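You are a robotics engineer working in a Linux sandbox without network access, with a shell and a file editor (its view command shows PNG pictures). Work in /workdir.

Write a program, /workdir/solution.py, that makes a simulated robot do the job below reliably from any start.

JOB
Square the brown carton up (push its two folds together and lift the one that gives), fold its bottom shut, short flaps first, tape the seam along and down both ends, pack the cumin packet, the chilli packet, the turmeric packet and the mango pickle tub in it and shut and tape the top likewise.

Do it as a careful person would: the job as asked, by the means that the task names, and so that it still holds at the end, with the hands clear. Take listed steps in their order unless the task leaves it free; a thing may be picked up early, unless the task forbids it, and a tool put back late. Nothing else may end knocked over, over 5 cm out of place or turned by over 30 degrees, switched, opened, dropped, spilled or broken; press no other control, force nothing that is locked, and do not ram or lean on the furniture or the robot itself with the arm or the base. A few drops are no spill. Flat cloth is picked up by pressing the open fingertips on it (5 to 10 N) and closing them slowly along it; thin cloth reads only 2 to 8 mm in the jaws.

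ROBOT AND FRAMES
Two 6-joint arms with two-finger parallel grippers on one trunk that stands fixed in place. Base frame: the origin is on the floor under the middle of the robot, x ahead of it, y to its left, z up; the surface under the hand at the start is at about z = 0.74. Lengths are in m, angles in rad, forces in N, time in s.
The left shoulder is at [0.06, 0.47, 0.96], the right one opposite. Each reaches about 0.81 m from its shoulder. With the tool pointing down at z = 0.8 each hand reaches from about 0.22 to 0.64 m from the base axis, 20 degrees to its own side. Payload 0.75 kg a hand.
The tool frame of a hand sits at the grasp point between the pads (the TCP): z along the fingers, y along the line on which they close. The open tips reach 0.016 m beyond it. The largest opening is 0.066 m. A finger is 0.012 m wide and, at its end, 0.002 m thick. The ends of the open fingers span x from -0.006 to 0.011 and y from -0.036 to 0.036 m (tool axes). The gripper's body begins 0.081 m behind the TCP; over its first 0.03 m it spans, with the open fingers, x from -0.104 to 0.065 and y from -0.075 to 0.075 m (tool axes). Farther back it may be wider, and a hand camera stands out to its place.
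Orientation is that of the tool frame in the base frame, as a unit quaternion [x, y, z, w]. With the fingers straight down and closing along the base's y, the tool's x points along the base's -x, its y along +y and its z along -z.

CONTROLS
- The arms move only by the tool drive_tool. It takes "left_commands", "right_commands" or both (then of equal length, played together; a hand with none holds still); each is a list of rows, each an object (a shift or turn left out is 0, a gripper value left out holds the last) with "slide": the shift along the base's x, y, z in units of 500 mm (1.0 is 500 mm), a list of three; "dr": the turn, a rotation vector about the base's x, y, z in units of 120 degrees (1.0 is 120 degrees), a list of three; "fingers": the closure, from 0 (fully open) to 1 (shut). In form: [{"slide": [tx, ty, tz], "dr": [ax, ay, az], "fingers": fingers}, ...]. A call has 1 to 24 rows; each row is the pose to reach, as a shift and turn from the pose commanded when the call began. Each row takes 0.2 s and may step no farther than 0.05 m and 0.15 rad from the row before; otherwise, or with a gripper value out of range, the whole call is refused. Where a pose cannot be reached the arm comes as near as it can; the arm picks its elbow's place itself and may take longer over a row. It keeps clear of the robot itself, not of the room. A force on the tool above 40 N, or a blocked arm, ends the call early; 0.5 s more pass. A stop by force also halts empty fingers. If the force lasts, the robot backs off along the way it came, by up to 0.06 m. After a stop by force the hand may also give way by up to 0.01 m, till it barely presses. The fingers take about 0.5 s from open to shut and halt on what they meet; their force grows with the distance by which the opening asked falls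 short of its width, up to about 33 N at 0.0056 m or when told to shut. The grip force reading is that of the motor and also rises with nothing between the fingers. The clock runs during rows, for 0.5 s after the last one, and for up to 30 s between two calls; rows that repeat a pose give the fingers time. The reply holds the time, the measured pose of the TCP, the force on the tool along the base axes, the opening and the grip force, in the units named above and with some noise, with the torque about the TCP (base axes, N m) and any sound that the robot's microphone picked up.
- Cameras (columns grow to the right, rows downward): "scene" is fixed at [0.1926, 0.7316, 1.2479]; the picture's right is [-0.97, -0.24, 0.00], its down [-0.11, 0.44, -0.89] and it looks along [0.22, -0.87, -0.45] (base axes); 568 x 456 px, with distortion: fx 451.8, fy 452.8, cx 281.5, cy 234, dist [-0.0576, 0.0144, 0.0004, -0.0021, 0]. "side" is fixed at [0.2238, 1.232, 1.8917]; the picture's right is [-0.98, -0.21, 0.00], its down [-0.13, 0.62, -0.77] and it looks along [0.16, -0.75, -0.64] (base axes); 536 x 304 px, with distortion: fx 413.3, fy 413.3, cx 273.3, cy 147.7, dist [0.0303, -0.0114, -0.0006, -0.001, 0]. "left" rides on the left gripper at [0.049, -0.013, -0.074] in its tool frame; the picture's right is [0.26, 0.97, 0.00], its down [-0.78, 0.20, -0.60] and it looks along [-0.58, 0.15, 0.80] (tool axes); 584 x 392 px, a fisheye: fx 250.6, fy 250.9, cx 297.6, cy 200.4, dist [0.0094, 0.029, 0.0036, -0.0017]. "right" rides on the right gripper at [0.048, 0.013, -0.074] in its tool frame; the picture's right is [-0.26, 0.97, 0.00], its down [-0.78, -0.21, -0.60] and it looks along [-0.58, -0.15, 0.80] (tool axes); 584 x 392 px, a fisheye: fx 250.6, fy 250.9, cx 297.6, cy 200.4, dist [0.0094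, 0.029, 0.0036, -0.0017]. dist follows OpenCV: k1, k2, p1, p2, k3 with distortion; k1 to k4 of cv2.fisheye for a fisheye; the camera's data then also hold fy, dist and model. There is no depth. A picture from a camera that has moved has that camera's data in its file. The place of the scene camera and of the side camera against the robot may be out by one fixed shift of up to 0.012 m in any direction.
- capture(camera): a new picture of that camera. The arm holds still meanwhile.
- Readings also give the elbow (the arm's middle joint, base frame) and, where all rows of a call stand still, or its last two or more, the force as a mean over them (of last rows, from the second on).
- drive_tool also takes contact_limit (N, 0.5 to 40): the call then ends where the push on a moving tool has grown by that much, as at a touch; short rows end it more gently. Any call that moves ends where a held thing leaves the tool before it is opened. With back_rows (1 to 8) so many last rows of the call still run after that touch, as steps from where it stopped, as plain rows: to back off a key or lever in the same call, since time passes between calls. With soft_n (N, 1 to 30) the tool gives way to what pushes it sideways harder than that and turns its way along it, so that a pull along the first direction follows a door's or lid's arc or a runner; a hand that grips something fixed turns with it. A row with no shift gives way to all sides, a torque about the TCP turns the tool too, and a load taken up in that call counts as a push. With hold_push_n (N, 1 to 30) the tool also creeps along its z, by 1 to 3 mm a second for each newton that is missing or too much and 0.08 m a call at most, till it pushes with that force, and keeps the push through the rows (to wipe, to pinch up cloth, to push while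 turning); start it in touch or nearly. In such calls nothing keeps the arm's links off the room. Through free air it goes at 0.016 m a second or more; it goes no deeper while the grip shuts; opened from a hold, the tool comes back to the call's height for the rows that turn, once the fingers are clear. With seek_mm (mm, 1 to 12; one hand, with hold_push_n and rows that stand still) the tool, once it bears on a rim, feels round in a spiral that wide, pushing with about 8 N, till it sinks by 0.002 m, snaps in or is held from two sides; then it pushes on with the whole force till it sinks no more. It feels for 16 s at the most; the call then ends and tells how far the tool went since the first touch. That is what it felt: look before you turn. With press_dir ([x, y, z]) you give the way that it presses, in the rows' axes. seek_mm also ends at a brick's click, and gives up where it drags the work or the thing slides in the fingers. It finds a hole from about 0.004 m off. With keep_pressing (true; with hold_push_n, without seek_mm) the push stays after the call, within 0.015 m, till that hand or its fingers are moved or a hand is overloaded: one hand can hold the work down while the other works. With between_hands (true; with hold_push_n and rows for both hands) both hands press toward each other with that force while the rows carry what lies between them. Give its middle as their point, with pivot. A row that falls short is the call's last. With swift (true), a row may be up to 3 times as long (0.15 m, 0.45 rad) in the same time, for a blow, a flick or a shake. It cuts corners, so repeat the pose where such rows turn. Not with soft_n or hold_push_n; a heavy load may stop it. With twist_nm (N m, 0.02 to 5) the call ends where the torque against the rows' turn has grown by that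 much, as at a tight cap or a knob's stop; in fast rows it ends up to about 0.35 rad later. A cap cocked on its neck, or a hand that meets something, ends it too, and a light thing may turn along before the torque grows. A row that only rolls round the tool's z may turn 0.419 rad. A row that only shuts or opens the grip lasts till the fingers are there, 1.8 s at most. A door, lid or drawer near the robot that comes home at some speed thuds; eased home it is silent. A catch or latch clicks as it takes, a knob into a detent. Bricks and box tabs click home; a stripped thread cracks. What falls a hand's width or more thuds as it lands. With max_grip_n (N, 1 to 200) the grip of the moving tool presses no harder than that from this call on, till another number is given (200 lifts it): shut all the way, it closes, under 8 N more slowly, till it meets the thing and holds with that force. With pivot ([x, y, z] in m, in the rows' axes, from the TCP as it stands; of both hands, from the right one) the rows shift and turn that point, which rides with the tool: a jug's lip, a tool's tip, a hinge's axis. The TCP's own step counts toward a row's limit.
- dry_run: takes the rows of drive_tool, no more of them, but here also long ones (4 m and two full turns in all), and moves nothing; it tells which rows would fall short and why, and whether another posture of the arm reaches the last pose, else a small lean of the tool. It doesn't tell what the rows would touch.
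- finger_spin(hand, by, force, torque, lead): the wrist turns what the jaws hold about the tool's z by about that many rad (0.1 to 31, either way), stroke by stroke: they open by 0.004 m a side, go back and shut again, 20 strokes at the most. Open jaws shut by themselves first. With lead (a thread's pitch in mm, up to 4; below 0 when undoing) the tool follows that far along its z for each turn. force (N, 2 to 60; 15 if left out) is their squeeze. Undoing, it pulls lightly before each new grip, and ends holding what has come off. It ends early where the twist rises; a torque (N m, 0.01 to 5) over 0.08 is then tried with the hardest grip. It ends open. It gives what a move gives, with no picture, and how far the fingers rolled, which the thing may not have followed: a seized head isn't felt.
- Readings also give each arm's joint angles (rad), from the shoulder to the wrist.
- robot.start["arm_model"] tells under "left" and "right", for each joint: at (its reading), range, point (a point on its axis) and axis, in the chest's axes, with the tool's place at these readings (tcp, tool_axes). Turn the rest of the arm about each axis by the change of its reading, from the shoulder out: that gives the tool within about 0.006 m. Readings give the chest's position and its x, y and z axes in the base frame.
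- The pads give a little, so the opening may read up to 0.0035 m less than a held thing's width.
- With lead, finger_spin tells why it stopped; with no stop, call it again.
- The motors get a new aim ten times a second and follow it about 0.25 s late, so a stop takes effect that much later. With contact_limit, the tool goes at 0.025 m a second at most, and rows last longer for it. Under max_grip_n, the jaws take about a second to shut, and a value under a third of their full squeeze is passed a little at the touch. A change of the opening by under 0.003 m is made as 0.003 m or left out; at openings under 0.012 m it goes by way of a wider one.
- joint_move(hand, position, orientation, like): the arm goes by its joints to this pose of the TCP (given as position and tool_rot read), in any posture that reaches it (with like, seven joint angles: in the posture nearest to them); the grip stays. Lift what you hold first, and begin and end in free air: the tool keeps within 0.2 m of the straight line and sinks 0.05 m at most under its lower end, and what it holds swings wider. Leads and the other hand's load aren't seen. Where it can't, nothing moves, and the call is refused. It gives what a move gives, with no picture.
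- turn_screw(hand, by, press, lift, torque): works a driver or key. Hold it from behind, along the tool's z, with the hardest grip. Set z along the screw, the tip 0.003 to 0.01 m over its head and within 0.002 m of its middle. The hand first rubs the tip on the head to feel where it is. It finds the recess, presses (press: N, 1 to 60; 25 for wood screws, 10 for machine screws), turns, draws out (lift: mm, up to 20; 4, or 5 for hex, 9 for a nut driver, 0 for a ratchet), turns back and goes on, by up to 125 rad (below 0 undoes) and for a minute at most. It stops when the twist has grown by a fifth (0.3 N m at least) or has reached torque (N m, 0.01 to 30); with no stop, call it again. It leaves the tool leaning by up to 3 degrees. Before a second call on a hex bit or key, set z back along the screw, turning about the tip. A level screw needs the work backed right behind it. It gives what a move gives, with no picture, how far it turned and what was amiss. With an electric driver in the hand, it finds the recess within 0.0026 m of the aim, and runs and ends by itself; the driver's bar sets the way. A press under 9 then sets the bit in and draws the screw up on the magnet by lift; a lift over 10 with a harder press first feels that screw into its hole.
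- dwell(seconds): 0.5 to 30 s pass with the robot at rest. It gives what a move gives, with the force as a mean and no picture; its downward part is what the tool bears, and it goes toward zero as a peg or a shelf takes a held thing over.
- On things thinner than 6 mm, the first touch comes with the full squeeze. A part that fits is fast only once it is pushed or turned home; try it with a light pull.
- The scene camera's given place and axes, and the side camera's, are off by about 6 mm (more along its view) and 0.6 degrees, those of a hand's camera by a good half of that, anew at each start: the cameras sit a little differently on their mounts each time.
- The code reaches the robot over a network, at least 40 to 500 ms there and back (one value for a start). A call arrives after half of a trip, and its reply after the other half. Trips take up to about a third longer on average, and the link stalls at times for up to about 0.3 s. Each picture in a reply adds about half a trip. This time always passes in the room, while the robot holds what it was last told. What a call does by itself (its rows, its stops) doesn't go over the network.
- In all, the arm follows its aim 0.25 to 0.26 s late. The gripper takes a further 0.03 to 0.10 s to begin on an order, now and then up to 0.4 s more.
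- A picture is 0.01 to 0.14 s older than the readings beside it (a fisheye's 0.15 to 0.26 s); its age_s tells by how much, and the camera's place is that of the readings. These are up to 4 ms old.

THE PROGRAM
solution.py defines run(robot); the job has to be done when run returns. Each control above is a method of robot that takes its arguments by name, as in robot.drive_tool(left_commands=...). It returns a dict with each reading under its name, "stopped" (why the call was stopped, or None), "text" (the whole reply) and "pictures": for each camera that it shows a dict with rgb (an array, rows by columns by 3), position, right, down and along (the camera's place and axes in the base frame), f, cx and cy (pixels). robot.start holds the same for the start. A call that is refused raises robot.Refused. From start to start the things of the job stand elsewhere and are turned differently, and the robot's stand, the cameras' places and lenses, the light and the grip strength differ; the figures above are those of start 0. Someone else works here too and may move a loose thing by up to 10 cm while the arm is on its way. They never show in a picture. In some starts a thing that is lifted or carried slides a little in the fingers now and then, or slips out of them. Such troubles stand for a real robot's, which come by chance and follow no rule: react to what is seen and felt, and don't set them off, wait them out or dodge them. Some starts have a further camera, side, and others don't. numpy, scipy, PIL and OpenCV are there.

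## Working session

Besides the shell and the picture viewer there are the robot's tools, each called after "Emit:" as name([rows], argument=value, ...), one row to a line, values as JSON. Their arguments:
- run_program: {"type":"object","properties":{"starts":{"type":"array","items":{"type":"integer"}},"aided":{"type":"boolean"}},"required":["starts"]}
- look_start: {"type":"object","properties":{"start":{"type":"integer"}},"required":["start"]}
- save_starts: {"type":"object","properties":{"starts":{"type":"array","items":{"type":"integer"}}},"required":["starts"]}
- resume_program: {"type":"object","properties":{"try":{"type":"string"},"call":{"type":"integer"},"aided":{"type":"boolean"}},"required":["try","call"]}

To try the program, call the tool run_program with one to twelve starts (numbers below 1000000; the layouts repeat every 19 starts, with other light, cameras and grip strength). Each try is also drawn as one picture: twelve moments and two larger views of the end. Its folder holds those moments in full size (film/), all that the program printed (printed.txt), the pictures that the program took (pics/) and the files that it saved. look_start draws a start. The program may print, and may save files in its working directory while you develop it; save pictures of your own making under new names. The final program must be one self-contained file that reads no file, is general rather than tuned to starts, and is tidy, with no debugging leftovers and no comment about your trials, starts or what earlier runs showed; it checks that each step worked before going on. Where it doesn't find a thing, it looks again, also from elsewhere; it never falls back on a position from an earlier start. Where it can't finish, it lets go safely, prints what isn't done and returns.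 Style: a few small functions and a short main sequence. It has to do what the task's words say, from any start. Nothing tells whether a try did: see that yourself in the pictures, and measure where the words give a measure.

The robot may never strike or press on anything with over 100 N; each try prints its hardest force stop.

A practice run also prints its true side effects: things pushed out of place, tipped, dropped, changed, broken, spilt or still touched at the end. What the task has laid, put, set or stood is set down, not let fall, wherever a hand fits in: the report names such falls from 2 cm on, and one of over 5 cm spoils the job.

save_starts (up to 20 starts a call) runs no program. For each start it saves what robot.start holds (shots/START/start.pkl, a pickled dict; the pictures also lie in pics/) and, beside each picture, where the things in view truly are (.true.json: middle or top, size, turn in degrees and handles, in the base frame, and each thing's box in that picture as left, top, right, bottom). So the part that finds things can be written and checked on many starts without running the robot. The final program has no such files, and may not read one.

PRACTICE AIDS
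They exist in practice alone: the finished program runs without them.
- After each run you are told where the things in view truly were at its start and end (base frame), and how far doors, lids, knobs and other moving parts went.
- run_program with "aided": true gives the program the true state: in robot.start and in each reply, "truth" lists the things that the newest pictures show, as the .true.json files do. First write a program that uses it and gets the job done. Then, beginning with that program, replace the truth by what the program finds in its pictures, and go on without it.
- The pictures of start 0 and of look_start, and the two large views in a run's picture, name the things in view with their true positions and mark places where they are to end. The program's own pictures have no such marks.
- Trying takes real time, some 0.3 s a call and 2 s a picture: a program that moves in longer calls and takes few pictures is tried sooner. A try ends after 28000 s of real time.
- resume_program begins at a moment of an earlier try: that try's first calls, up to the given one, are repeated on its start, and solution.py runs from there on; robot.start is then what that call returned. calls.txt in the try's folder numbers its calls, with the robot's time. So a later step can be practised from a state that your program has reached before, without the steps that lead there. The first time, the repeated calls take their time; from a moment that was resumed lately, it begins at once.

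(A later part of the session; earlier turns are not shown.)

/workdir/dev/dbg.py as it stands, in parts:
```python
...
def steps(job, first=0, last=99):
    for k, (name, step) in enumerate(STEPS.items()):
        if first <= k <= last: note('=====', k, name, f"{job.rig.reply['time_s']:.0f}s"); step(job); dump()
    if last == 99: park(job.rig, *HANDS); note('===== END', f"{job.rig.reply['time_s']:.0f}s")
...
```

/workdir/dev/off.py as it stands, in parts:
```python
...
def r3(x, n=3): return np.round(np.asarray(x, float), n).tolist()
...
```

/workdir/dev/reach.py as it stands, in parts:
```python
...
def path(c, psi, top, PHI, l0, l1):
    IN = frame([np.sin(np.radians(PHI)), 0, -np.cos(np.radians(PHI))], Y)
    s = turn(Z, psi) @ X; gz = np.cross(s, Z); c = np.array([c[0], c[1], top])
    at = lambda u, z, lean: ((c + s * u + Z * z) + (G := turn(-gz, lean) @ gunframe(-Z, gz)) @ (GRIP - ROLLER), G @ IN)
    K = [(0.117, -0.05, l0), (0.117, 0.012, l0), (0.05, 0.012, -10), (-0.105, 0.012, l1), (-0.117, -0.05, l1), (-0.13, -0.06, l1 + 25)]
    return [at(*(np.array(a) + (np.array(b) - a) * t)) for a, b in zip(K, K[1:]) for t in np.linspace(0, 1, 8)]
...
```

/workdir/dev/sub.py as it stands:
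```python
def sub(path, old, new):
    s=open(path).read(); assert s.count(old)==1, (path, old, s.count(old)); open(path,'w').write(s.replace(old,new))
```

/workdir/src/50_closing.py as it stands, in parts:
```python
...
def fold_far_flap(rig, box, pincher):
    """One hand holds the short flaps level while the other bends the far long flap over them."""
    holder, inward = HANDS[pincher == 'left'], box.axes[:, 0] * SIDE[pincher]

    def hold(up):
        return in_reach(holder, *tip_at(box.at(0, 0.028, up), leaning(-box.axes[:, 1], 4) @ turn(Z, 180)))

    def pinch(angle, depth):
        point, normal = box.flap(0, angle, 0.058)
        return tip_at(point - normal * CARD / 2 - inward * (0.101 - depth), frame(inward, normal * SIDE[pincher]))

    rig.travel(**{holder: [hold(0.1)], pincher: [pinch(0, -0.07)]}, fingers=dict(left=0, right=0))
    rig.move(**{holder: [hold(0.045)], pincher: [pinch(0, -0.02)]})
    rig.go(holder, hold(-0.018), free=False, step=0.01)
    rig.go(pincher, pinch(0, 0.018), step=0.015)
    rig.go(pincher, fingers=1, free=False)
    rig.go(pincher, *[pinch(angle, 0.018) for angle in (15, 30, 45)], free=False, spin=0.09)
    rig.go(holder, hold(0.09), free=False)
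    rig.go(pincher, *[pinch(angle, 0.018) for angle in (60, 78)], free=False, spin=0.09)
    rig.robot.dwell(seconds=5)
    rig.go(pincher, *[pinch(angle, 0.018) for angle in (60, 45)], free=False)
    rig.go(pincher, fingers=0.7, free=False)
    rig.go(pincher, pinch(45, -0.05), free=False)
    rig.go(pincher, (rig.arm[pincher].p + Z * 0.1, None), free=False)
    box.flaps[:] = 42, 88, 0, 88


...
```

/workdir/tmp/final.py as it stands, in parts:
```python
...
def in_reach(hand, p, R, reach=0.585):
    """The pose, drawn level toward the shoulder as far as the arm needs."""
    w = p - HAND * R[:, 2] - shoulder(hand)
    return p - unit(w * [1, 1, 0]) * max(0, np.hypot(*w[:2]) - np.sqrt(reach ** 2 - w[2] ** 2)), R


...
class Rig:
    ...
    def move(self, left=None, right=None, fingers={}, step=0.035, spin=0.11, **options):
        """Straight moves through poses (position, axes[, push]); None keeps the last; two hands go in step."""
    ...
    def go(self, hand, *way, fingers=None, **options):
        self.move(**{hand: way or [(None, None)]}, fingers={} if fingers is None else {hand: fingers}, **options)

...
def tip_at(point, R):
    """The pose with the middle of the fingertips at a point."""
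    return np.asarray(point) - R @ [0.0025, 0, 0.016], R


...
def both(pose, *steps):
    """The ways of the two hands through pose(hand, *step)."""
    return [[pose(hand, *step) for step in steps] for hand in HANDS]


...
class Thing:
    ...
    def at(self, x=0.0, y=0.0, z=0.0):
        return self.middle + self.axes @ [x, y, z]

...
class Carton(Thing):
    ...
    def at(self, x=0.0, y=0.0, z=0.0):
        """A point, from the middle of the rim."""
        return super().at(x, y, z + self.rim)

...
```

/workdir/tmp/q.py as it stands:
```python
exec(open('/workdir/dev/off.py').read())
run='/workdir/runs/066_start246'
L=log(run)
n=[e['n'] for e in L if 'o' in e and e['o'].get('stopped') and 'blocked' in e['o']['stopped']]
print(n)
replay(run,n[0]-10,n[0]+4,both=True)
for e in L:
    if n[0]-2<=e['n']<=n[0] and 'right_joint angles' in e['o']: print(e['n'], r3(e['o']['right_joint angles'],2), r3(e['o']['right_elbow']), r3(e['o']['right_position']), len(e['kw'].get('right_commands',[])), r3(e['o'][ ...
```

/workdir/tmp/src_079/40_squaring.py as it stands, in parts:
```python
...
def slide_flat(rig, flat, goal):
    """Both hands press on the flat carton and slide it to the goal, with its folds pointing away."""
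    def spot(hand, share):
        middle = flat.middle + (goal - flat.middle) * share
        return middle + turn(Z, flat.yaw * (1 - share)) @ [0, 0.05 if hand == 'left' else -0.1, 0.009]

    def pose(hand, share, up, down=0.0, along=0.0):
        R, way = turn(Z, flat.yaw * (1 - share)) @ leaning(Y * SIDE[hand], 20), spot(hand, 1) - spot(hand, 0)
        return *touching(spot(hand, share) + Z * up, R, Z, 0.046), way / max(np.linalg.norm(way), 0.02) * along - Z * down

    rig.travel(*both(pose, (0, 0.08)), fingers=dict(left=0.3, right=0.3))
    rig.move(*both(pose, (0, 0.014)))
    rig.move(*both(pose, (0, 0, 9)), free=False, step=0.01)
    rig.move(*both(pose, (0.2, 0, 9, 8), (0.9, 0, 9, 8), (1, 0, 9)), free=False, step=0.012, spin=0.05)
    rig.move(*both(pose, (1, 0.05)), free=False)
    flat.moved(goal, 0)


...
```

```bash
cd /workdir; for f in $(ls runs/0[67]*/say.txt); do grep "slide_flat" $f | sed -n '3,4p' | awk -v r=${f:5:12} '{printf "%s %s %s %s | %s %s   ", (NR==1?r:""), "", $5, $7, $10, $12} END {if (NR) print ""}'; done | tail -45
```

```text
065_start233  e[-2,3,0] F[-1,5,19] | e[0,-1,4] F[-2,-4,23]     e[-2,2,0] F[-9,8,16] | e[0,1,4] F[11,2,10]   
065_start234  e[-3,2,1] F[-6,4,23] | e[0,-2,4] F[-8,-14,23]     e[-1,5,1] F[9,1,8] | e[-5,4,3] F[11,4,9]   
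065_start235  e[-2,3,0] F[-4,5,23] | e[0,-1,5] F[1,-1,21]     e[1,3,0] F[11,2,10] | e[-8,5,6] F[13,5,11]   
065_start237  e[-2,4,0] F[-4,4,14] | e[-2,1,3] F[-3,-5,25]     e[-5,5,0] F[8,0,8] | e[0,2,4] F[10,0,13]   
065_start239  e[-2,2,1] F[-6,6,22] | e[-1,-2,4] F[-6,-8,23]     e[1,3,1] F[10,0,11] | e[1,2,5] F[10,-2,11]   
065_start240  e[-1,3,0] F[-2,2,19] | e[0,-3,3] F[-8,-10,23]     e[-1,2,1] F[10,-1,10] | e[-5,4,3] F[11,1,9]   
065_start242  e[-1,4,-2] F[-8,7,20] | e[-2,-1,4] F[-7,-11,23]     e[7,5,-1] F[11,4,12] | e[-2,5,4] F[2,-12,17]   
065_start243  e[-3,0,1] F[-5,4,22] | e[0,-2,4] F[-14,-18,27]     e[4,1,2] F[10,-1,12] | e[1,4,4] F[11,1,11]   
065_start244  e[-3,1,2] F[-4,5,20] | e[-1,-3,5] F[-17,-21,28]     e[3,3,2] F[10,1,11] | e[5,1,5] F[11,-1,13]   
066_start228  e[-4,1,0] F[-5,6,25] | e[-1,-2,3] F[-8,-12,25]     e[4,1,1] F[-9,9,19] | e[9,-2,3] F[8,3,9]   
066_start230  e[-2,3,-1] F[-3,4,19] | e[-1,-1,6] F[-10,-15,25]     e[2,2,0] F[4,0,3] | e[10,1,6] F[8,7,10]   
066_start231  e[-1,4,-2] F[-2,2,13] | e[-2,2,5] F[-10,-15,30]     e[1,1,-2] F[8,-5,1] | e[-1,6,5] F[-9,-9,21]   
066_start232  e[-1,2,2] F[-5,8,24] | e[-2,-1,2] F[-5,-5,21]     e[3,1,2] F[4,-3,4] | e[5,-1,3] F[-5,-7,15]   
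066_start234  e[-2,3,1] F[-5,4,23] | e[0,-1,4] F[-11,-18,23]     e[3,3,1] F[8,-2,2] | e[8,1,4] F[7,9,7]   
066_start236  e[-1,1,2] F[-7,8,22] | e[0,-1,3] F[-4,-6,23]     e[8,3,2] F[6,-2,8] | e[11,0,4] F[10,5,8]   
066_start238  e[-2,3,-2] F[-3,5,23] | e[0,-2,1] F[-6,-7,19]     e[2,3,-2] F[-4,5,6] | e[-4,3,1] F[3,5,8]   
066_start240  e[-2,2,0] F[-6,8,22] | e[-2,0,3] F[-5,-7,20]     e[4,-1,1] F[8,-6,3] | e[9,-2,3] F[9,7,5]   
066_start241  e[-1,2,0] F[-4,5,24] | e[-1,1,5] F[-4,-7,22]     e[6,2,1] F[6,0,5] | e[8,0,5] F[8,9,8]   
066_start244  e[-2,0,3] F[-3,5,24] | e[-1,-1,4] F[-10,-15,26]     e[9,3,3] F[6,1,7] | e[11,0,5] F[9,6,9]   
066_start245  e[-4,1,1] F[-4,6,21] | e[-4,-1,4] F[-8,-10,24]     e[5,3,1] F[5,-1,3] | e[6,0,6] F[9,8,5]   
066_start246  e[-4,3,0] F[-5,7,20] | e[-1,-1,5] F[-4,-5,23]     e[1,3,1] F[7,-6,2] | e[7,0,5] F[8,4,8]   
073_start228  e[-4,3,0] F[-6,9,24] | e[-1,-2,4] F[-9,-14,23]     e[4,4,0] F[-9,9,20] | e[8,-2,4] F[8,4,8]   
073_start231  e[-1,3,-1] F[0,0,14] | e[-3,0,5] F[-8,-11,29]     e[3,4,-2] F[8,-4,2] | e[-1,5,4] F[-9,-8,20]   
073_start232  e[-2,4,2] F[-8,12,27] | e[-1,0,2] F[-9,-10,22]     e[3,3,2] F[3,-2,5] | e[6,-1,2] F[-2,-5,17]   
073_start240  e[0,2,1] F[-5,4,21] | e[0,-2,3] F[-8,-9,21]     e[4,2,1] F[8,-5,5] | e[9,-1,4] F[8,5,5]   
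073_start241  e[-2,2,0] F[-4,5,22] | e[-2,2,6] F[-5,-8,22]     e[4,1,0] F[7,-3,4] | e[8,1,5] F[7,9,9]   
073_start245  e[-3,1,1] F[-2,5,21] | e[-3,1,5] F[-5,-6,24]     e[2,1,1] F[6,-2,5] | e[6,1,5] F[7,6,6]   
074_start247  e[-2,3,0] F[-4,8,27] | e[-1,0,5] F[-2,-4,23]     e[3,-1,0] F[-7,9,18] | e[7,-4,5] F[8,6,6]   
074_start248  e[-1,2,1] F[-3,4,22] | e[-1,-2,7] F[-12,-17,27]     e[6,3,1] F[7,-3,5] | e[9,1,7] F[8,4,9]   
074_start249  e[-3,3,-1] F[-2,3,18] | e[-2,1,4] F[-3,-5,23]     e[4,3,0] F[6,-3,3] | e[7,1,5] F[7,8,8]   
074_start250  e[-3,5,-2] F[-8,9,18] | e[-3,-1,4] F[-4,-4,25]     e[-2,-1,-1] F[8,-4,1] | e[-3,3,4] F[-11,-11,20]   
074_start251  e[-3,2,1] F[-6,8,24] | e[-2,-1,2] F[-6,-7,22]     e[4,2,2] F[3,-3,6] | e[4,-1,2] F[-3,-9,16]   
074_start252  e[-2,3,0] F[-2,5,20] | e[-2,1,2] F[-2,-7,23]     e[-2,-2,1] F[-8,9,17] | e[7,-1,3] F[7,5,8]   
074_start253  e[-3,1,1] F[-8,8,27] | e[0,-1,6] F[-12,-22,24]     e[4,1,1] F[6,0,7] | e[10,0,6] F[8,8,10]   
074_start254  e[-3,2,0] F[-1,2,18] | e[-1,0,4] F[0,0,20]     e[0,3,0] F[9,-4,-1] | e[4,1,5] F[9,12,8]   
074_start255  e[-2,3,0] F[-3,6,21] | e[-1,-1,4] F[-3,-5,22]     e[6,2,0] F[5,0,6] | e[7,-1,4] F[10,6,5]   
074_start256  e[-3,2,1] F[-8,7,23] | e[-1,-2,4] F[-4,-6,24]     e[5,3,1] F[-4,10,20] | e[10,-2,5] F[7,6,8]   
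074_start257  e[-4,3,-1] F[-7,10,24] | e[-1,-2,1] F[-8,-11,21]     e[1,3,0] F[-4,5,6] | e[-8,6,2] F[4,7,5]   
074_start258  e[-1,3,0] F[-3,5,19] | e[0,-1,5] F[-4,-7,24]     e[5,2,1] F[8,-4,4] | e[6,0,5] F[7,4,7]   
078_start250  e[-3,4,-2] F[-6,7,16] | e[-4,-2,3] F[-6,-6,22]     e[-3,-1,-2] F[8,-4,0] | e[-2,3,4] F[-9,-7,16]   
078_start259  e[-2,2,0] F[-6,7,23] | e[-2,0,4] F[-10,-12,21]     e[2,-2,1] F[6,-5,6] | e[8,-2,4] F[8,7,4]   
078_start262  e[-2,2,1] F[-3,4,23] | e[-1,-1,2] F[-1,-2,21]     e[4,0,2] F[7,-3,6] | e[5,-1,2] F[7,7,5]   
078_start264  e[-2,2,0] F[-5,7,17] | e[-2,0,5] F[-10,-11,26]     e[2,1,1] F[5,-2,4] | e[10,0,5] F[6,4,11]   
078_start266  e[-3,1,1] F[-1,4,21] | e[-2,0,4] F[-6,-8,22]     e[3,0,2] F[-8,9,16] | e[9,-2,4] F[7,5,9]   
078_start270  e[-4,2,-1] F[-5,6,23] | e[-1,-1,2] F[-2,-5,23]     e[5,5,0] F[6,-3,3] | e[0,4,4] F[-4,-10,17]   
```

```bash
cd /workdir; python3 - <<'E'
import sys; sys.path.insert(0,'dev')
from sub import sub
sub('src/40_squaring.py', "rig.move(*both(pose, (0, 0, 9)), free=False, step=0.01)", "rig.move(*both(pose, (0, 0, 5)), free=False, step=0.01)")
sub('src/40_squaring.py', "(0.2, 0, 9, 8), (0.9, 0, 9, 8)", "(0.2, 0, 8, 8), (0.9, 0, 9, 8)")
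sub('src/50_closing.py', """    def hold(up):
        return in_reach(holder, *tip_at(box.at(0, 0.028, up), leaning""", """    def hold(up, aside=0.0):
        return in_reach(holder, *tip_at(box.at(0, 0.028, up) + inward * aside, leaning""")
sub('src/50_closing.py', "rig.go(holder, hold(0.09), free=False)", "rig.go(holder, hold(0.09), hold(0.11, 0.06), free=False)")
E
cat > dev/y1.py <<'E'
def trial(job): steps(job, 0, 1)
E
./mk.sh dev/y1.py
```

```text
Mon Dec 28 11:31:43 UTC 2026
```

Emit:
run_program(starts=[303,304,286,284,253,244])

```text
start 303: the program ran to its end; ended at 312 s after 153 calls; force stops 0; side effects: none; picture: runs/084_start303/film.png
truly, at the start (base frame, m): cumin packet middle [0.578, 0.107, 0.758], turned -21.0 degrees; brown carton inside top [0.34, 0.02, 0.818], turned -90.0 degrees; chilli packet middle [0.585, -0.013, 0.758], turned -89.0 degrees; turmeric packet middle [0.555, -0.17, 0.758], turned -172.0 degrees; mango pickle tub middle [0.634, -0.178, 0.774], turned -35.0 degrees; brown carton back bottom flap middle [0.296, -0.13, 0.751], turned to 0.0 degrees (shut 90.0, open 0.0); brown carton back wall middle [0.385, -0.13, 0.751], turned to 178.0 degrees (shut 90.0, open 0.0); brown carton right bottom flap middle [0.3, -0.16, 0.744], turned to -0.0 degrees (shut 90.0, open 0.0); brown carton right wall middle [0.385, -0.16, 0.744], turned to 2.0 degrees (shut 90.0, open 0.0); brown carton left bottom flap middle [0.3, 0.05, 0.748], turned to 0.0 degrees (shut 90.0, open 0.0); brown carton left wall middle [0.385, 0.05, 0.748], turned to 2.0 degrees (shut 90.0, open 0.0); brown carton back top flap middle [0.474, -0.13, 0.751], turned to 0.0 degrees (shut 90.0, open 0.0); brown carton front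 bottom flap middle [0.296, 0.02, 0.742], turned to 0.0 degrees (shut 90.0, open 0.0); brown carton left top flap middle [0.47, 0.05, 0.748], turned to 0.0 degrees (shut 90.0, open 0.0); blue tape gun middle [0.419, -0.317, 0.769], turned 0.0 degrees; brown carton front top flap middle [0.474, 0.02, 0.742], turned to 0.0 degrees (shut 90.0, open 0.0)
truly, at the end (base frame, m): brown carton middle [0.347, 0.071, 0.866], turned 160.0 degrees; cumin packet middle [0.578, 0.107, 0.758], turned -21.0 degrees; brown carton inside top [0.321, -0.001, 0.911], turned 160.0 degrees; chilli packet middle [0.585, -0.013, 0.758], turned -89.0 degrees; turmeric packet middle [0.555, -0.17, 0.758], turned -172.0 degrees; mango pickle tub middle [0.634, -0.178, 0.774], turned -35.0 degrees; brown carton back bottom flap middle [0.304, -0.044, 0.94], turned to 53.0 degrees (shut 90.0, open 0.0); brown carton front bottom flap middle [0.337, 0.042, 0.94], turned to 52.5 degrees (shut 90.0, open 0.0); brown carton right bottom flap middle [0.256, 0.022, 0.915], turned to 87.6 degrees (shut 90.0, open 0.0); brown carton back wall middle [0.293, -0.073, 0.866], turned to 90.6 degrees (shut 90.0, open 0.0); brown carton right wall middle [0.22, 0.035, 0.866], turned to 89.4 degrees (shut 90.0, open 0.0); brown carton left bottom flap middle [0.385, -0.025, 0.915], turned to 87.5 degrees (shut 90.0, open 0.0); brown carton left wall middle [0.421, -0.038, 0.866], turned to 89.4 degrees (shut 90.0, open 0.0); brown carton right top flap middle [0.22, 0.036, 0.782], turned to 0.0 degrees (shut 90.0, open 0.0); brown carton back top flap middle [0.294, -0.072, 0.778], turned to 2.0 degrees (shut 90.0, open 0.0); brown carton front top flap middle [0.347, 0.071, 0.778], turned to 0.0 degrees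 (shut 90.0, open 0.0)
truly, parts that move: brown carton back bottom flap turns from 90 (shut) to 0 (open) degrees: 0 at the start, -0.3 to 90.3 on the way, 53 at the end; brown carton back wall turns from 90 (shut) to 0 (open) degrees: 178 at the start, 45 to 178 on the way, 90.6 at the end; brown carton right bottom flap turns from 90 (shut) to 0 (open) degrees: -0 at the start, -0 to 131.6 on the way, 87.6 at the end; brown carton right wall turns from 90 (shut) to 0 (open) degrees: 2 at the start, 2 to 135 on the way, 89.4 at the end; brown carton left bottom flap turns from 90 (shut) to 0 (open) degrees: 0 at the start, 0 to 131.4 on the way, 87.5 at the end; brown carton left wall turns from 90 (shut) to 0 (open) degrees: 2 at the start, 2 to 135 on the way, 89.4 at the end; brown carton back top flap turns from 90 (shut) to 0 (open) degrees: 0 at the start, 0 to 2 on the way, 2 at the end; brown carton front bottom flap turns from 90 (shut) to 0 (open) degrees: 0 at the start, -0.9 to 90.3 on the way, 52.5 at the end
fold the first long flap: stopped in row 6 (right hand): the arm was blocked; the commanded pose is now the measured one

start 304: the program ran to its end; ended at 240 s after 134 calls; force stops 0; side effects: none; picture: runs/084_start304/film.png
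truly, at the start (base frame, m): brown carton middle [0.335, 0.06, 0.742], turned -80.0 degrees; cumin packet middle [0.507, 0.165, 0.758], turned 101.0 degrees; brown carton inside top [0.292, 0.052, 0.818], turned -80.0 degrees; chilli packet middle [0.576, 0.049, 0.758], turned -79.0 degrees; turmeric packet middle [0.563, -0.057, 0.758], turned -89.0 degrees; mango pickle tub middle [0.591, -0.137, 0.774], turned -7.0 degrees; brown carton back wall middle [0.361, -0.088, 0.751], turned to 178.0 degrees (shut 90.0, open 0.0); brown carton left wall middle [0.33, 0.09, 0.748], turned to 2.0 degrees (shut 90.0, open 0.0); brown carton back bottom flap middle [0.274, -0.103, 0.751], turned to 0.0 degrees (shut 90.0, open 0.0); brown carton left bottom flap middle [0.247, 0.075, 0.748], turned to 0.0 degrees (shut 90.0, open 0.0); brown carton left top flap middle [0.414, 0.104, 0.748], turned to 0.0 degrees (shut 90.0, open 0.0); brown carton back top flap middle [0.449, -0.072, 0.751], turned to 0.0 degrees (shut 90.0, open 0.0); brown carton front bottom flap middle [0.248, 0.045, 0.742], turned to 0.0 degrees (shut 90.0, open 0.0); brown carton front top flap middle [0.423, 0.075, 0.742], turned to 0.0 degrees (shut 90.0, open 0.0); blue tape gun middle [0.434, -0.271, 0.769], turned 0.0 degrees
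truly, at the end (base frame, m): brown carton middle [0.356, 0.074, 0.866], turned 161.0 degrees; cumin packet middle [0.518, 0.164, 0.758], turned 102.0 degrees; brown carton inside top [0.331, 0.002, 0.911], turned 161.0 degrees; chilli packet middle [0.576, 0.049, 0.758], turned -79.0 degrees; turmeric packet middle [0.563, -0.057, 0.758], turned -89.0 degrees; mango pickle tub middle [0.591, -0.137, 0.774], turned -7.0 degrees; brown carton back bottom flap middle [0.314, -0.041, 0.94], turned to 52.9 degrees (shut 90.0, open 0.0); brown carton front bottom flap middle [0.347, 0.046, 0.94], turned to 52.4 degrees (shut 90.0, open 0.0); brown carton right bottom flap middle [0.265, 0.024, 0.915], turned to 87.8 degrees (shut 90.0, open 0.0); brown carton back wall middle [0.304, -0.07, 0.866], turned to 91.0 degrees (shut 90.0, open 0.0); brown carton right wall middle [0.229, 0.037, 0.866], turned to 89.0 degrees (shut 90.0, open 0.0); brown carton left bottom flap middle [0.395, -0.02, 0.915], turned to 87.8 degrees (shut 90.0, open 0.0); brown carton left wall middle [0.431, -0.033, 0.866], turned to 89.0 degrees (shut 90.0, open 0.0); brown carton back top flap middle [0.304, -0.069, 0.778], turned to 1.4 degrees (shut 90.0, open 0.0); brown carton right top flap middle [0.229, 0.037, 0.782], turned to 0.0 degrees (shut 90.0, open 0.0); brown carton front top flap middle [0.356, 0.074, 0.778], turned to 0.2 degrees (shut 90.0, open 0.0)
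truly, parts that move: brown carton back wall turns from 90 (shut) to 0 (open) degrees: 178 at the start, 45 to 178 on the way, 91 at the end; brown carton left wall turns from 90 (shut) to 0 (open) degrees: 2 at the start, 2 to 135 on the way, 89 at the end; brown carton back bottom flap turns from 90 (shut) to 0 (open) degrees: 0 at the start, -1.1 to 90.3 on the way, 52.9 at the end; brown carton left bottom flap turns from 90 (shut) to 0 (open) degrees: 0 at the start, 0 to 132.7 on the way, 87.8 at the end; brown carton left top flap turns from 90 (shut) to 0 (open) degrees: 0 at the start, 0 to 0 on the way, -0 at the end; brown carton back top flap turns from 90 (shut) to 0 (open) degrees: 0 at the start, -0.4 to 2.5 on the way, 1.4 at the end; brown carton front bottom flap turns from 90 (shut) to 0 (open) degrees: 0 at the start, -1 to 90.3 on the way, 52.4 at the end; brown carton front top flap turns from 90 (shut) to 0 (open) degrees: 0 at the start, -0.9 to 2.3 on the way, 0.2 at the end

start 286: the program ran to its end; ended at 252 s after 134 calls; force stops 0; side effects: none; picture: runs/084_start286/film.png
truly, at the start (base frame, m): brown carton middle [0.385, 0.07, 0.742], turned -90.0 degrees; cumin packet middle [0.585, 0.12, 0.758], turned -87.0 degrees; brown carton inside top [0.34, 0.07, 0.818], turned -90.0 degrees; chilli packet middle [0.585, 0.037, 0.758], turned -89.0 degrees; turmeric packet middle [0.585, -0.047, 0.758], turned -93.0 degrees; mango pickle tub middle [0.578, -0.144, 0.774], turned -76.0 degrees; mister bottle middle [0.34, -0.788, 0.81], turned -90.0 degrees; mister pump middle [0.36, -0.935, 0.817], turned -90.0 degrees; mister board middle [0.325, -0.85, 0.786], turned -90.0 degrees; orange tray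 middle [0.535, -0.85, 0.757], turned -90.0 degrees; duster middle [0.483, -0.534, 0.76], its own corners [[0.441, -0.571, 0.744], [0.398, -0.513, 0.756], [0.572, -0.51, 0.744], [0.546, -0.57, 0.745]], 24% lying open; coriander pot middle [0.435, -1.025, 0.767], turned 90.0 degrees; salt pot middle [0.355, -1.025, 0.767], turned 90.0 degrees; brown carton left bottom flap middle [0.3, 0.1, 0.748], turned to 0.0 degrees (shut 90.0, open 0.0); cumin pot middle [0.515, -1.025, 0.767], turned 90.0 degrees; brown carton left wall middle [0.385, 0.1, 0.748], turned to 2.0 degrees (shut 90.0, open 0.0)
truly, at the end (base frame, m): brown carton middle [0.35, 0.068, 0.866], turned 160.0 degrees; cumin packet middle [0.585, 0.12, 0.758], turned -87.0 degrees; brown carton inside top [0.323, -0.004, 0.911], turned 160.0 degrees; chilli packet middle [0.585, 0.037, 0.758], turned -89.0 degrees; turmeric packet middle [0.585, -0.047, 0.758], turned -93.0 degrees; mango pickle tub middle [0.578, -0.144, 0.774], turned -76.0 degrees; brown carton back bottom flap middle [0.303, -0.046, 0.94], turned to 52.9 degrees (shut 90.0, open 0.0); brown carton front bottom flap middle [0.339, 0.04, 0.94], turned to 52.5 degrees (shut 90.0, open 0.0); brown carton right bottom flap middle [0.257, 0.02, 0.914], turned to 88.1 degrees (shut 90.0, open 0.0); brown carton back wall middle [0.293, -0.075, 0.866], turned to 91.4 degrees (shut 90.0, open 0.0); brown carton right wall middle [0.221, 0.034, 0.866], turned to 88.6 degrees (shut 90.0, open 0.0); brown carton left bottom flap middle [0.386, -0.027, 0.914], turned to 88.1 degrees (shut 90.0, open 0.0); brown carton left wall middle [0.421, -0.041, 0.866], turned to 88.6 degrees (shut 90.0, open 0.0); brown carton back top flap middle [0.293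, -0.073, 0.778], turned to 2.0 degrees (shut 90.0, open 0.0); brown carton right top flap middle [0.221, 0.034, 0.782], turned to -0.0 degrees (shut 90.0, open 0.0); brown carton front top flap middle [0.35, 0.068, 0.778], turned to -0.0 degrees (shut 90.0, open 0.0)
truly, parts that move: brown carton left bottom flap turns from 90 (shut) to 0 (open) degrees: 0 at the start, 0 to 133 on the way, 88.1 at the end; brown carton left wall turns from 90 (shut) to 0 (open) degrees: 2 at the start, 2 to 135 on the way, 88.6 at the end; brown carton back bottom flap turns from 90 (shut) to 0 (open) degrees: 0 at the start, -1 to 90.3 on the way, 52.9 at the end; brown carton right bottom flap turns from 90 (shut) to 0 (open) degrees: -0 at the start, -0 to 133 on the way, 88.1 at the end; brown carton front bottom flap turns from 90 (shut) to 0 (open) degrees: 0 at the start, -1 to 90.3 on the way, 52.5 at the end; brown carton back wall turns from 90 (shut) to 0 (open) degrees: 178 at the start, 45 to 178 on the way, 91.4 at the end; brown carton back top flap turns from 90 (shut) to 0 (open) degrees: 0 at the start, -0.2 to 2 on the way, 2 at the end; brown carton front top flap turns from 90 (shut) to 0 (open) degrees: 0 at the start, -0.3 to 2.5 on the way, -0 at the end

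start 284: the program ran to its end; ended at 349 s after 153 calls; force stops 0; side effects: none; picture: runs/084_start284/film.png
truly, at the start (base frame, m): brown carton middle [0.385, 0.02, 0.742], turned -90.0 degrees; cumin packet middle [0.578, 0.107, 0.758], turned -21.0 degrees; brown carton inside top [0.34, 0.02, 0.818], turned -90.0 degrees; chilli packet middle [0.585, -0.013, 0.758], turned -89.0 degrees; turmeric packet middle [0.555, -0.17, 0.758], turned -172.0 degrees; mango pickle tub middle [0.634, -0.178, 0.774], turned -35.0 degrees; brown carton left bottom flap middle [0.3, 0.05, 0.748], turned to 0.0 degrees (shut 90.0, open 0.0); brown carton left wall middle [0.385, 0.05, 0.748], turned to 2.0 degrees (shut 90.0, open 0.0); brown carton front bottom flap middle [0.296, 0.02, 0.742], turned to 0.0 degrees (shut 90.0, open 0.0); brown carton left top flap middle [0.47, 0.05, 0.748], turned to 0.0 degrees (shut 90.0, open 0.0); brown carton front top flap middle [0.474, 0.02, 0.742], turned to 0.0 degrees (shut 90.0, open 0.0); brown carton back bottom flap middle [0.296, -0.13, 0.751], turned to 0.0 degrees (shut 90.0, open 0.0); brown carton right bottom flap middle [0.3, -0.16, 0.744], turned to -0.0 degrees (shut 90.0, open 0.0); brown carton back wall middle [0.385, -0.13, 0.751], turned to 178.0 degrees (shut 90.0, open 0.0); brown carton right wall middle [0.385, -0.16, 0.744], turned to 2.0 degrees (shut 90.0, open 0.0); blue tape gun middle [0.419, -0.317, 0.769], turned 0.0 degrees
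truly, at the end (base frame, m): brown carton middle [0.349, 0.073, 0.866], turned 160.0 degrees; cumin packet middle [0.578, 0.107, 0.758], turned -21.0 degrees; chilli packet middle [0.585, -0.013, 0.758], turned -89.0 degrees; turmeric packet middle [0.555, -0.17, 0.758], turned -172.0 degrees; mango pickle tub middle [0.634, -0.178, 0.774], turned -35.0 degrees; brown carton back bottom flap middle [0.305, -0.042, 0.94], turned to 53.0 degrees (shut 90.0, open 0.0); brown carton front bottom flap middle [0.338, 0.045, 0.94], turned to 52.7 degrees (shut 90.0, open 0.0); brown carton right bottom flap middle [0.257, 0.024, 0.915], turned to 87.8 degrees (shut 90.0, open 0.0); brown carton back wall middle [0.294, -0.071, 0.866], turned to 90.9 degrees (shut 90.0, open 0.0); brown carton right wall middle [0.221, 0.038, 0.866], turned to 89.1 degrees (shut 90.0, open 0.0); brown carton left bottom flap middle [0.386, -0.022, 0.915], turned to 87.8 degrees (shut 90.0, open 0.0); brown carton left wall middle [0.422, -0.035, 0.866], turned to 89.1 degrees (shut 90.0, open 0.0); brown carton right top flap middle [0.221, 0.038, 0.782], turned to -0.0 degrees (shut 90.0, open 0.0); brown carton back top flap middle [0.294, -0.07, 0.778], turned to 1.6 degrees (shut 90.0, open 0.0); brown carton front top flap middle [0.349, 0.073, 0.778], turned to 0.1 degrees (shut 90.0, open 0.0); brown carton left top flap middle [0.422, -0.035, 0.782], turned to 0.0 degrees (shut 90.0, open 0.0)
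truly, parts that move: brown carton left bottom flap turns from 90 (shut) to 0 (open) degrees: 0 at the start, 0 to 132.8 on the way, 87.8 at the end; brown carton left wall turns from 90 (shut) to 0 (open) degrees: 2 at the start, 2 to 135 on the way, 89.1 at the end; brown carton front bottom flap turns from 90 (shut) to 0 (open) degrees: 0 at the start, -1.7 to 90.3 on the way, 52.7 at the end; brown carton left top flap turns from 90 (shut) to 0 (open) degrees: 0 at the start, 0 to 0 on the way, 0 at the end; brown carton front top flap turns from 90 (shut) to 0 (open) degrees: 0 at the start, 0 to 2.4 on the way, 0.1 at the end; brown carton back bottom flap turns from 90 (shut) to 0 (open) degrees: 0 at the start, -0.2 to 90.3 on the way, 53 at the end; brown carton right bottom flap turns from 90 (shut) to 0 (open) degrees: -0 at the start, -0 to 129.8 on the way, 87.8 at the end; brown carton back wall turns from 90 (shut) to 0 (open) degrees: 178 at the start, 45 to 178 on the way, 90.9 at the end
fold the first long flap: stopped in row 6 (right hand): the arm was blocked; the commanded pose is now the measured one

start 253: the program ran to its end; ended at 268 s after 134 calls; force stops 0; side effects: none; picture: runs/084_start253/film.png
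truly, at the start (base frame, m): brown carton middle [0.382, 0.168, 0.742], turned -86.0 degrees; cumin packet middle [0.656, 0.211, 0.758], turned -87.0 degrees; brown carton inside top [0.337, 0.165, 0.818], turned -86.0 degrees; chilli packet middle [0.622, 0.136, 0.758], turned -97.0 degrees; turmeric packet middle [0.589, 0.006, 0.758], turned -173.0 degrees; mango pickle tub middle [0.582, 0.294, 0.774], turned 81.0 degrees; brown carton back bottom flap middle [0.303, 0.013, 0.751], turned to 0.0 degrees (shut 90.0, open 0.0); brown carton back wall middle [0.392, 0.019, 0.751], turned to 178.0 degrees (shut 90.0, open 0.0); brown carton left wall middle [0.38, 0.198, 0.748], turned to 2.0 degrees (shut 90.0, open 0.0); brown carton left bottom flap middle [0.295, 0.192, 0.748], turned to 0.0 degrees (shut 90.0, open 0.0); brown carton left top flap middle [0.464, 0.204, 0.748], turned to 0.0 degrees (shut 90.0, open 0.0); brown carton front bottom flap middle [0.293, 0.162, 0.742], turned to 0.0 degrees (shut 90.0, open 0.0); brown carton back top flap middle [0.48, 0.024, 0.751], turned to 0.0 degrees (shut 90.0, open 0.0); brown carton front top flap middle [0.47, 0.174, 0.742], turned to 0.0 degrees (shut 90.0, open 0.0); blue tape gun middle [0.464, -0.166, 0.769], turned 3.0 degrees
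truly, at the end (base frame, m): brown carton middle [0.342, 0.13, 0.866], turned 159.0 degrees; cumin packet middle [0.656, 0.211, 0.758], turned -87.0 degrees; brown carton inside top [0.315, 0.058, 0.911], turned 159.0 degrees; chilli packet middle [0.622, 0.136, 0.758], turned -97.0 degrees; turmeric packet middle [0.589, 0.006, 0.758], turned -173.0 degrees; mango pickle tub middle [0.582, 0.294, 0.774], turned 81.0 degrees; brown carton back bottom flap middle [0.295, 0.016, 0.94], turned to 53.0 degrees (shut 90.0, open 0.0); brown carton front bottom flap middle [0.331, 0.101, 0.94], turned to 52.6 degrees (shut 90.0, open 0.0); brown carton right bottom flap middle [0.248, 0.082, 0.914], turned to 88.4 degrees (shut 90.0, open 0.0); brown carton back wall middle [0.284, -0.013, 0.866], turned to 91.7 degrees (shut 90.0, open 0.0); brown carton left bottom flap middle [0.378, 0.035, 0.914], turned to 88.3 degrees (shut 90.0, open 0.0); brown carton right wall middle [0.213, 0.096, 0.866], turned to 88.3 degrees (shut 90.0, open 0.0); brown carton left wall middle [0.413, 0.021, 0.866], turned to 88.3 degrees (shut 90.0, open 0.0); brown carton back top flap middle [0.284, -0.011, 0.778], turned to 2.1 degrees (shut 90.0, open 0.0); brown carton right top flap middle [0.213, 0.096, 0.782], turned to 0.0 degrees (shut 90.0, open 0.0); brown carton front top flap middle [0.342, 0.129, 0.778], turned to 0.3 degrees (shut 90.0, open 0.0)
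truly, parts that move: brown carton back bottom flap turns from 90 (shut) to 0 (open) degrees: 0 at the start, -1 to 90.3 on the way, 53 at the end; brown carton back wall turns from 90 (shut) to 0 (open) degrees: 178 at the start, 45 to 178 on the way, 91.7 at the end; brown carton left wall turns from 90 (shut) to 0 (open) degrees: 2 at the start, 2 to 135 on the way, 88.3 at the end; brown carton left bottom flap turns from 90 (shut) to 0 (open) degrees: 0 at the start, 0 to 132.3 on the way, 88.3 at the end; brown carton left top flap turns from 90 (shut) to 0 (open) degrees: 0 at the start, 0 to 0 on the way, 0 at the end; brown carton front bottom flap turns from 90 (shut) to 0 (open) degrees: 0 at the start, -1.7 to 90.3 on the way, 52.6 at the end; brown carton back top flap turns from 90 (shut) to 0 (open) degrees: 0 at the start, -0.2 to 2.1 on the way, 2.1 at the end; brown carton front top flap turns from 90 (shut) to 0 (open) degrees: 0 at the start, -0.2 to 2.3 on the way, 0.3 at the end

start 244: the program ran to its end; ended at 244 s after 137 calls; force stops 0; side effects: none; picture: runs/084_start244/film.png
truly, at the start (base frame, m): brown carton middle [0.39, 0.09, 0.742], turned -90.0 degrees; cumin packet middle [0.644, 0.117, 0.758], turned 78.0 degrees; brown carton inside top [0.345, 0.09, 0.818], turned -90.0 degrees; chilli packet middle [0.585, 0.037, 0.758], turned -89.0 degrees; turmeric packet middle [0.606, -0.037, 0.758], turned 98.0 degrees; mango pickle tub middle [0.651, -0.18, 0.774], turned 16.0 degrees; mister bottle middle [0.34, -0.788, 0.81], turned -90.0 degrees; mister pump middle [0.359, -0.935, 0.817], turned -90.0 degrees; brown carton left bottom flap middle [0.304, 0.12, 0.748], turned to 0.0 degrees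 (shut 90.0, open 0.0); brown carton left wall middle [0.389, 0.12, 0.748], turned to 2.0 degrees (shut 90.0, open 0.0); brown carton front bottom flap middle [0.301, 0.09, 0.742], turned to 0.0 degrees (shut 90.0, open 0.0); mister board middle [0.325, -0.85, 0.786], turned -90.0 degrees; brown carton left top flap middle [0.474, 0.121, 0.748], turned to 0.0 degrees (shut 90.0, open 0.0); duster middle [0.483, -0.534, 0.76], its own corners [[0.441, -0.571, 0.744], [0.397, -0.514, 0.756], [0.572, -0.511, 0.744], [0.546, -0.57, 0.745]], 24% lying open; brown carton front top flap middle [0.478, 0.091, 0.742], turned to 0.0 degrees (shut 90.0, open 0.0); brown carton back bottom flap middle [0.302, -0.06, 0.751], turned to 0.0 degrees (shut 90.0, open 0.0)
truly, at the end (base frame, m): brown carton middle [0.357, 0.074, 0.866], turned 160.0 degrees; cumin packet middle [0.644, 0.117, 0.758], turned 78.0 degrees; brown carton inside top [0.331, 0.002, 0.911], turned 160.0 degrees; chilli packet middle [0.585, 0.037, 0.758], turned -89.0 degrees; turmeric packet middle [0.606, -0.037, 0.758], turned 98.0 degrees; mango pickle tub middle [0.651, -0.18, 0.774], turned 16.0 degrees; brown carton back bottom flap middle [0.309, -0.039, 0.94], turned to 53.0 degrees (shut 90.0, open 0.0); brown carton front bottom flap middle [0.347, 0.046, 0.94], turned to 52.5 degrees (shut 90.0, open 0.0); brown carton right bottom flap middle [0.263, 0.025, 0.914], turned to 88.8 degrees (shut 90.0, open 0.0); brown carton back wall middle [0.299, -0.068, 0.866], turned to 92.6 degrees (shut 90.0, open 0.0); brown carton right wall middle [0.227, 0.039, 0.866], turned to 87.4 degrees (shut 90.0, open 0.0); brown carton left bottom flap middle [0.393, -0.019, 0.914], turned to 88.8 degrees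 (shut 90.0, open 0.0); brown carton left wall middle [0.428, -0.034, 0.866], turned to 87.4 degrees (shut 90.0, open 0.0); brown carton back top flap middle [0.299, -0.067, 0.778], turned to 1.5 degrees (shut 90.0, open 0.0); brown carton right top flap middle [0.227, 0.04, 0.782], turned to 0.0 degrees (shut 90.0, open 0.0); brown carton front top flap middle [0.357, 0.074, 0.778], turned to 0.8 degrees (shut 90.0, open 0.0)
truly, parts that move: brown carton left bottom flap turns from 90 (shut) to 0 (open) degrees: 0 at the start, 0 to 130.4 on the way, 88.8 at the end; brown carton left wall turns from 90 (shut) to 0 (open) degrees: 2 at the start, 2 to 135 on the way, 87.4 at the end; brown carton front bottom flap turns from 90 (shut) to 0 (open) degrees: 0 at the start, -1.4 to 90.3 on the way, 52.5 at the end; brown carton left top flap turns from 90 (shut) to 0 (open) degrees: 0 at the start, 0 to 0 on the way, 0 at the end; brown carton front top flap turns from 90 (shut) to 0 (open) degrees: 0 at the start, -1 to 3.3 on the way, 0.8 at the end; brown carton back bottom flap turns from 90 (shut) to 0 (open) degrees: 0 at the start, -1.3 to 90.3 on the way, 53 at the end; brown carton back wall turns from 90 (shut) to 0 (open) degrees: 178 at the start, 45 to 178 on the way, 92.6 at the end; brown carton right wall turns from 90 (shut) to 0 (open) degrees: 2 at the start, 2 to 91.6 on the way, 87.4 at the end
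```

```bash
cd /workdir; for s in 303 284 286; do grep -h "fold_far_flap" runs/084_start$s/say.txt | sed -n '6,11p' | cut -c1-170; echo; done; for s in 303 304 286 284 253 244; do grep "slide_flat" runs/084_start$s/say.txt | sed -n '3,4p' | awk '{printf "%s %s | %s %s   ", $5, $7, $10, $12} END {print ""}'; grep -m4 carton runs/084_start$s/note.txt | tail -2 | cut -c1-110; done; sed -i 's#066_start246#084_start303#; s#^replay.*##' tmp/q.py; cat >> tmp/q.py <<'E'
e=[e for e in L if e['n']==n[0]][0]; print(e['o']['text'][:900]); print([ (r3(r['slide']),r3(r['dr'])) for r in e['kw']['right_commands']])
E
python3 tmp/q.py
```

```text
#105 198s fold_far_flap R[361,-94,955] e[2,-2,2] 1d F[3,2,6] o2   
#106 200s fold_far_flap L[295,66,1042] e[4,1,2] 1d F[6,-12,3] o66   
#107 202s fold_far_flap R[346,-94,928] e[1,-1,3] 1d F[2,-1,8] o2   
#109 210s fold_far_flap R[361,-94,955] e[-1,0,1] 0d F[0,-1,0] o2   stopped in row 6 (right hand): the arm was blocked; the commanded pose is now the measured one
fold_far_flap  stopped in row 6 (right hand): the arm was blocked; the commanded pose is now the measured one
#117 229s fold_far_flap L[293,8,1032] e[0,0,-1] 1d F[-6,15,-6] o66 R[395,-182,972] e[0,2,-5] 2d F[2,0,3] o66   

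#105 222s fold_far_flap R[358,-92,955] e[2,-2,2] 1d F[3,0,6] o2   
#106 225s fold_far_flap L[291,68,1042] e[3,1,1] 1d F[5,-13,3] o66   
#107 227s fold_far_flap R[343,-92,928] e[1,-1,3] 1d F[3,1,6] o2   
#109 236s fold_far_flap R[358,-92,955] e[0,-1,0] 0d F[1,1,0] o2   stopped in row 6 (right hand): the arm was blocked; the commanded pose is now the measured one
fold_far_flap  stopped in row 6 (right hand): the arm was blocked; the commanded pose is now the measured one
#117 257s fold_far_flap L[292,7,1032] e[-1,0,1] 1d F[-7,15,-6] o66 R[396,-183,972] e[-2,1,-5] 0d F[2,1,4] o66   

#103 183s fold_far_flap R[362,-64,955] e[1,0,4] 1d F[3,1,6] o3   
#104 185s fold_far_flap L[297,97,1042] e[-1,-3,5] 1d F[6,-11,4] o66   
#105 187s fold_far_flap R[347,-63,928] e[0,1,5] 1d F[2,0,7] o2   
#107 194s fold_far_flap R[362,-64,955] e[-3,1,1] 0d F[-2,0,-1] o2   
#108 195s fold_far_flap R[362,-64,955] e[-3,1,1] 1d F[-3,0,-6] o19   
#109 196s fold_far_flap R[360,-132,955] e[-4,1,2] 0d F[7,4,-7] o19   

e[-2,2,1] F[-4,7,16] | e[-1,-2,5] F[-9,-12,22]   e[7,2,2] F[7,-3,6] | e[10,-1,5] F[9,3,8]   
#45 carton ok [0.92, 0.97] [344,18,0] vs expected [9,3,0]   2 
#78 carton ok [0.9, 0.95] [341,8,-2] vs expected [-3,-9,-2]   88 
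e[-4,3,1] F[-9,12,23] | e[-2,-3,4] F[-7,-11,20]   e[6,3,1] F[-9,12,20] | e[12,-3,5] F[6,1,10]   
#45 carton ok [0.91, 0.97] [347,54,1] vs expected [12,-3,1]   2 
#76 carton ok [0.93, 0.9] [348,44,-1] vs expected [2,-10,-2]   87 
e[-1,0,3] F[-3,5,19] | e[-1,2,5] F[-1,-2,18]   e[3,0,2] F[6,-4,7] | e[5,0,6] F[8,7,6]   
#45 carton ok [0.91, 0.97] [341,58,1] vs expected [6,-1,1]   2 
#76 carton ok [0.92, 0.9] [342,41,1] vs expected [1,-18,0]   87 
e[-1,1,1] F[-3,3,16] | e[-1,-1,2] F[-1,-5,15]   e[2,2,1] F[6,-5,5] | e[4,-1,3] F[9,7,2]   
#45 carton ok [0.93, 0.97] [341,13,0] vs expected [6,1,0]   2 
#78 carton ok [0.93, 0.95] [343,9,0] vs expected [2,-4,0]   89 
e[-4,3,-1] F[-6,6,21] | e[0,0,6] F[-11,-19,18]   e[1,1,0] F[6,-2,4] | e[9,1,6] F[7,7,9]   
#42 carton ok [0.92, 0.99] [344,160,1] vs expected [9,-2,1]   2 
#76 carton ok [0.9, 0.95] [342,169,1] vs expected [-1,8,-1]   88 
e[-1,1,3] F[-4,5,14] | e[-1,0,5] F[-11,-14,21]   e[7,3,2] F[7,-1,7] | e[10,1,5] F[8,6,8]   
#45 carton ok [0.9, 0.98] [343,79,0] vs expected [8,4,0]   2 
#79 carton ok [0.9, 0.89] [343,88,0] vs expected [0,10,0]   87 
[109]
107 [0.5, 0.49, 0.0, 2.17, 2.26, 1.36, -0.92] [0.23, -0.377, 1.197] [0.391, -0.115, 0.95] 7 [0.294, 0.069, 1.041]
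108 [0.5, 0.49, 0.0, 2.17, 2.26, 1.36, -0.92] [0.23, -0.376, 1.197] [0.391, -0.115, 0.95] 0 [0.295, 0.07, 1.041]
109 [0.48, 0.43, 0.0, 2.13, 2.2, 1.31, -0.25] [0.218, -0.387, 1.209] [0.401, -0.115, 0.979] 6 [0.295, 0.07, 1.041]
time_s: 210.5
left_position: [0.2947, 0.07, 1.0413]
left_tool_rot: [1.0, -0.011, 0.025, 0.001]
left_force: [2.2, -3.4, 2.1]
left_ft_torque: [0.09, 0.02, 0.02]
left_opening: 0.066
left_gripper_force: 0.0
left_joint angles: [1.059, 0.349, 0.0, 1.157, -0.042, 1.606, -2.108]
left_elbow: [0.138, 0.332, 1.222]
right_position: [0.4014, -0.1149, 0.9786]
right_tool_rot: [0.333, 0.583, 0.699, -0.244]
right_force: [-0.5, -0.6, 0.5]
right_ft_torque: [0.04, -0.05, 0.05]
right_opening: 0.0024
right_gripper_force: 32.9
right_joint angles: [0.482, 0.426, 0.0, 2.128, 2.196, 1.309, -0.248]
right_elbow: [0.218, -0.3869, 1.209]
right joints allow a turn about the tool's z of: [3.316, -2.793]
chest position: [0.0001, 0.0, 0.9599]
chest axes: [[1.0, 0.0, 0.0], [0.0, 1.0, 0.0], [0.0, 0.0, 1.0]]
stops so far: 1
stopped in row 6 (right hand): the arm was blocked; the commanded pose is now the measured one
[([0.016, -0.001, 0.041], [0.018, 0.036, 0.004]), ([0.019, -0.002, 0.053], [0.029, 0.085, 0.011]), ([0.022, -0.002, 0.064], [0.039, 0.134, 0.018]), ([0.027, -0.003, 0.073], [0.048, 0.175, 0.023]), ([0.032, -0.004, 0.082], [0.057, 0.216, 0.029]), ([0.037, -0.004, 0.09], [0.065, 0.256, 0.035])]
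```

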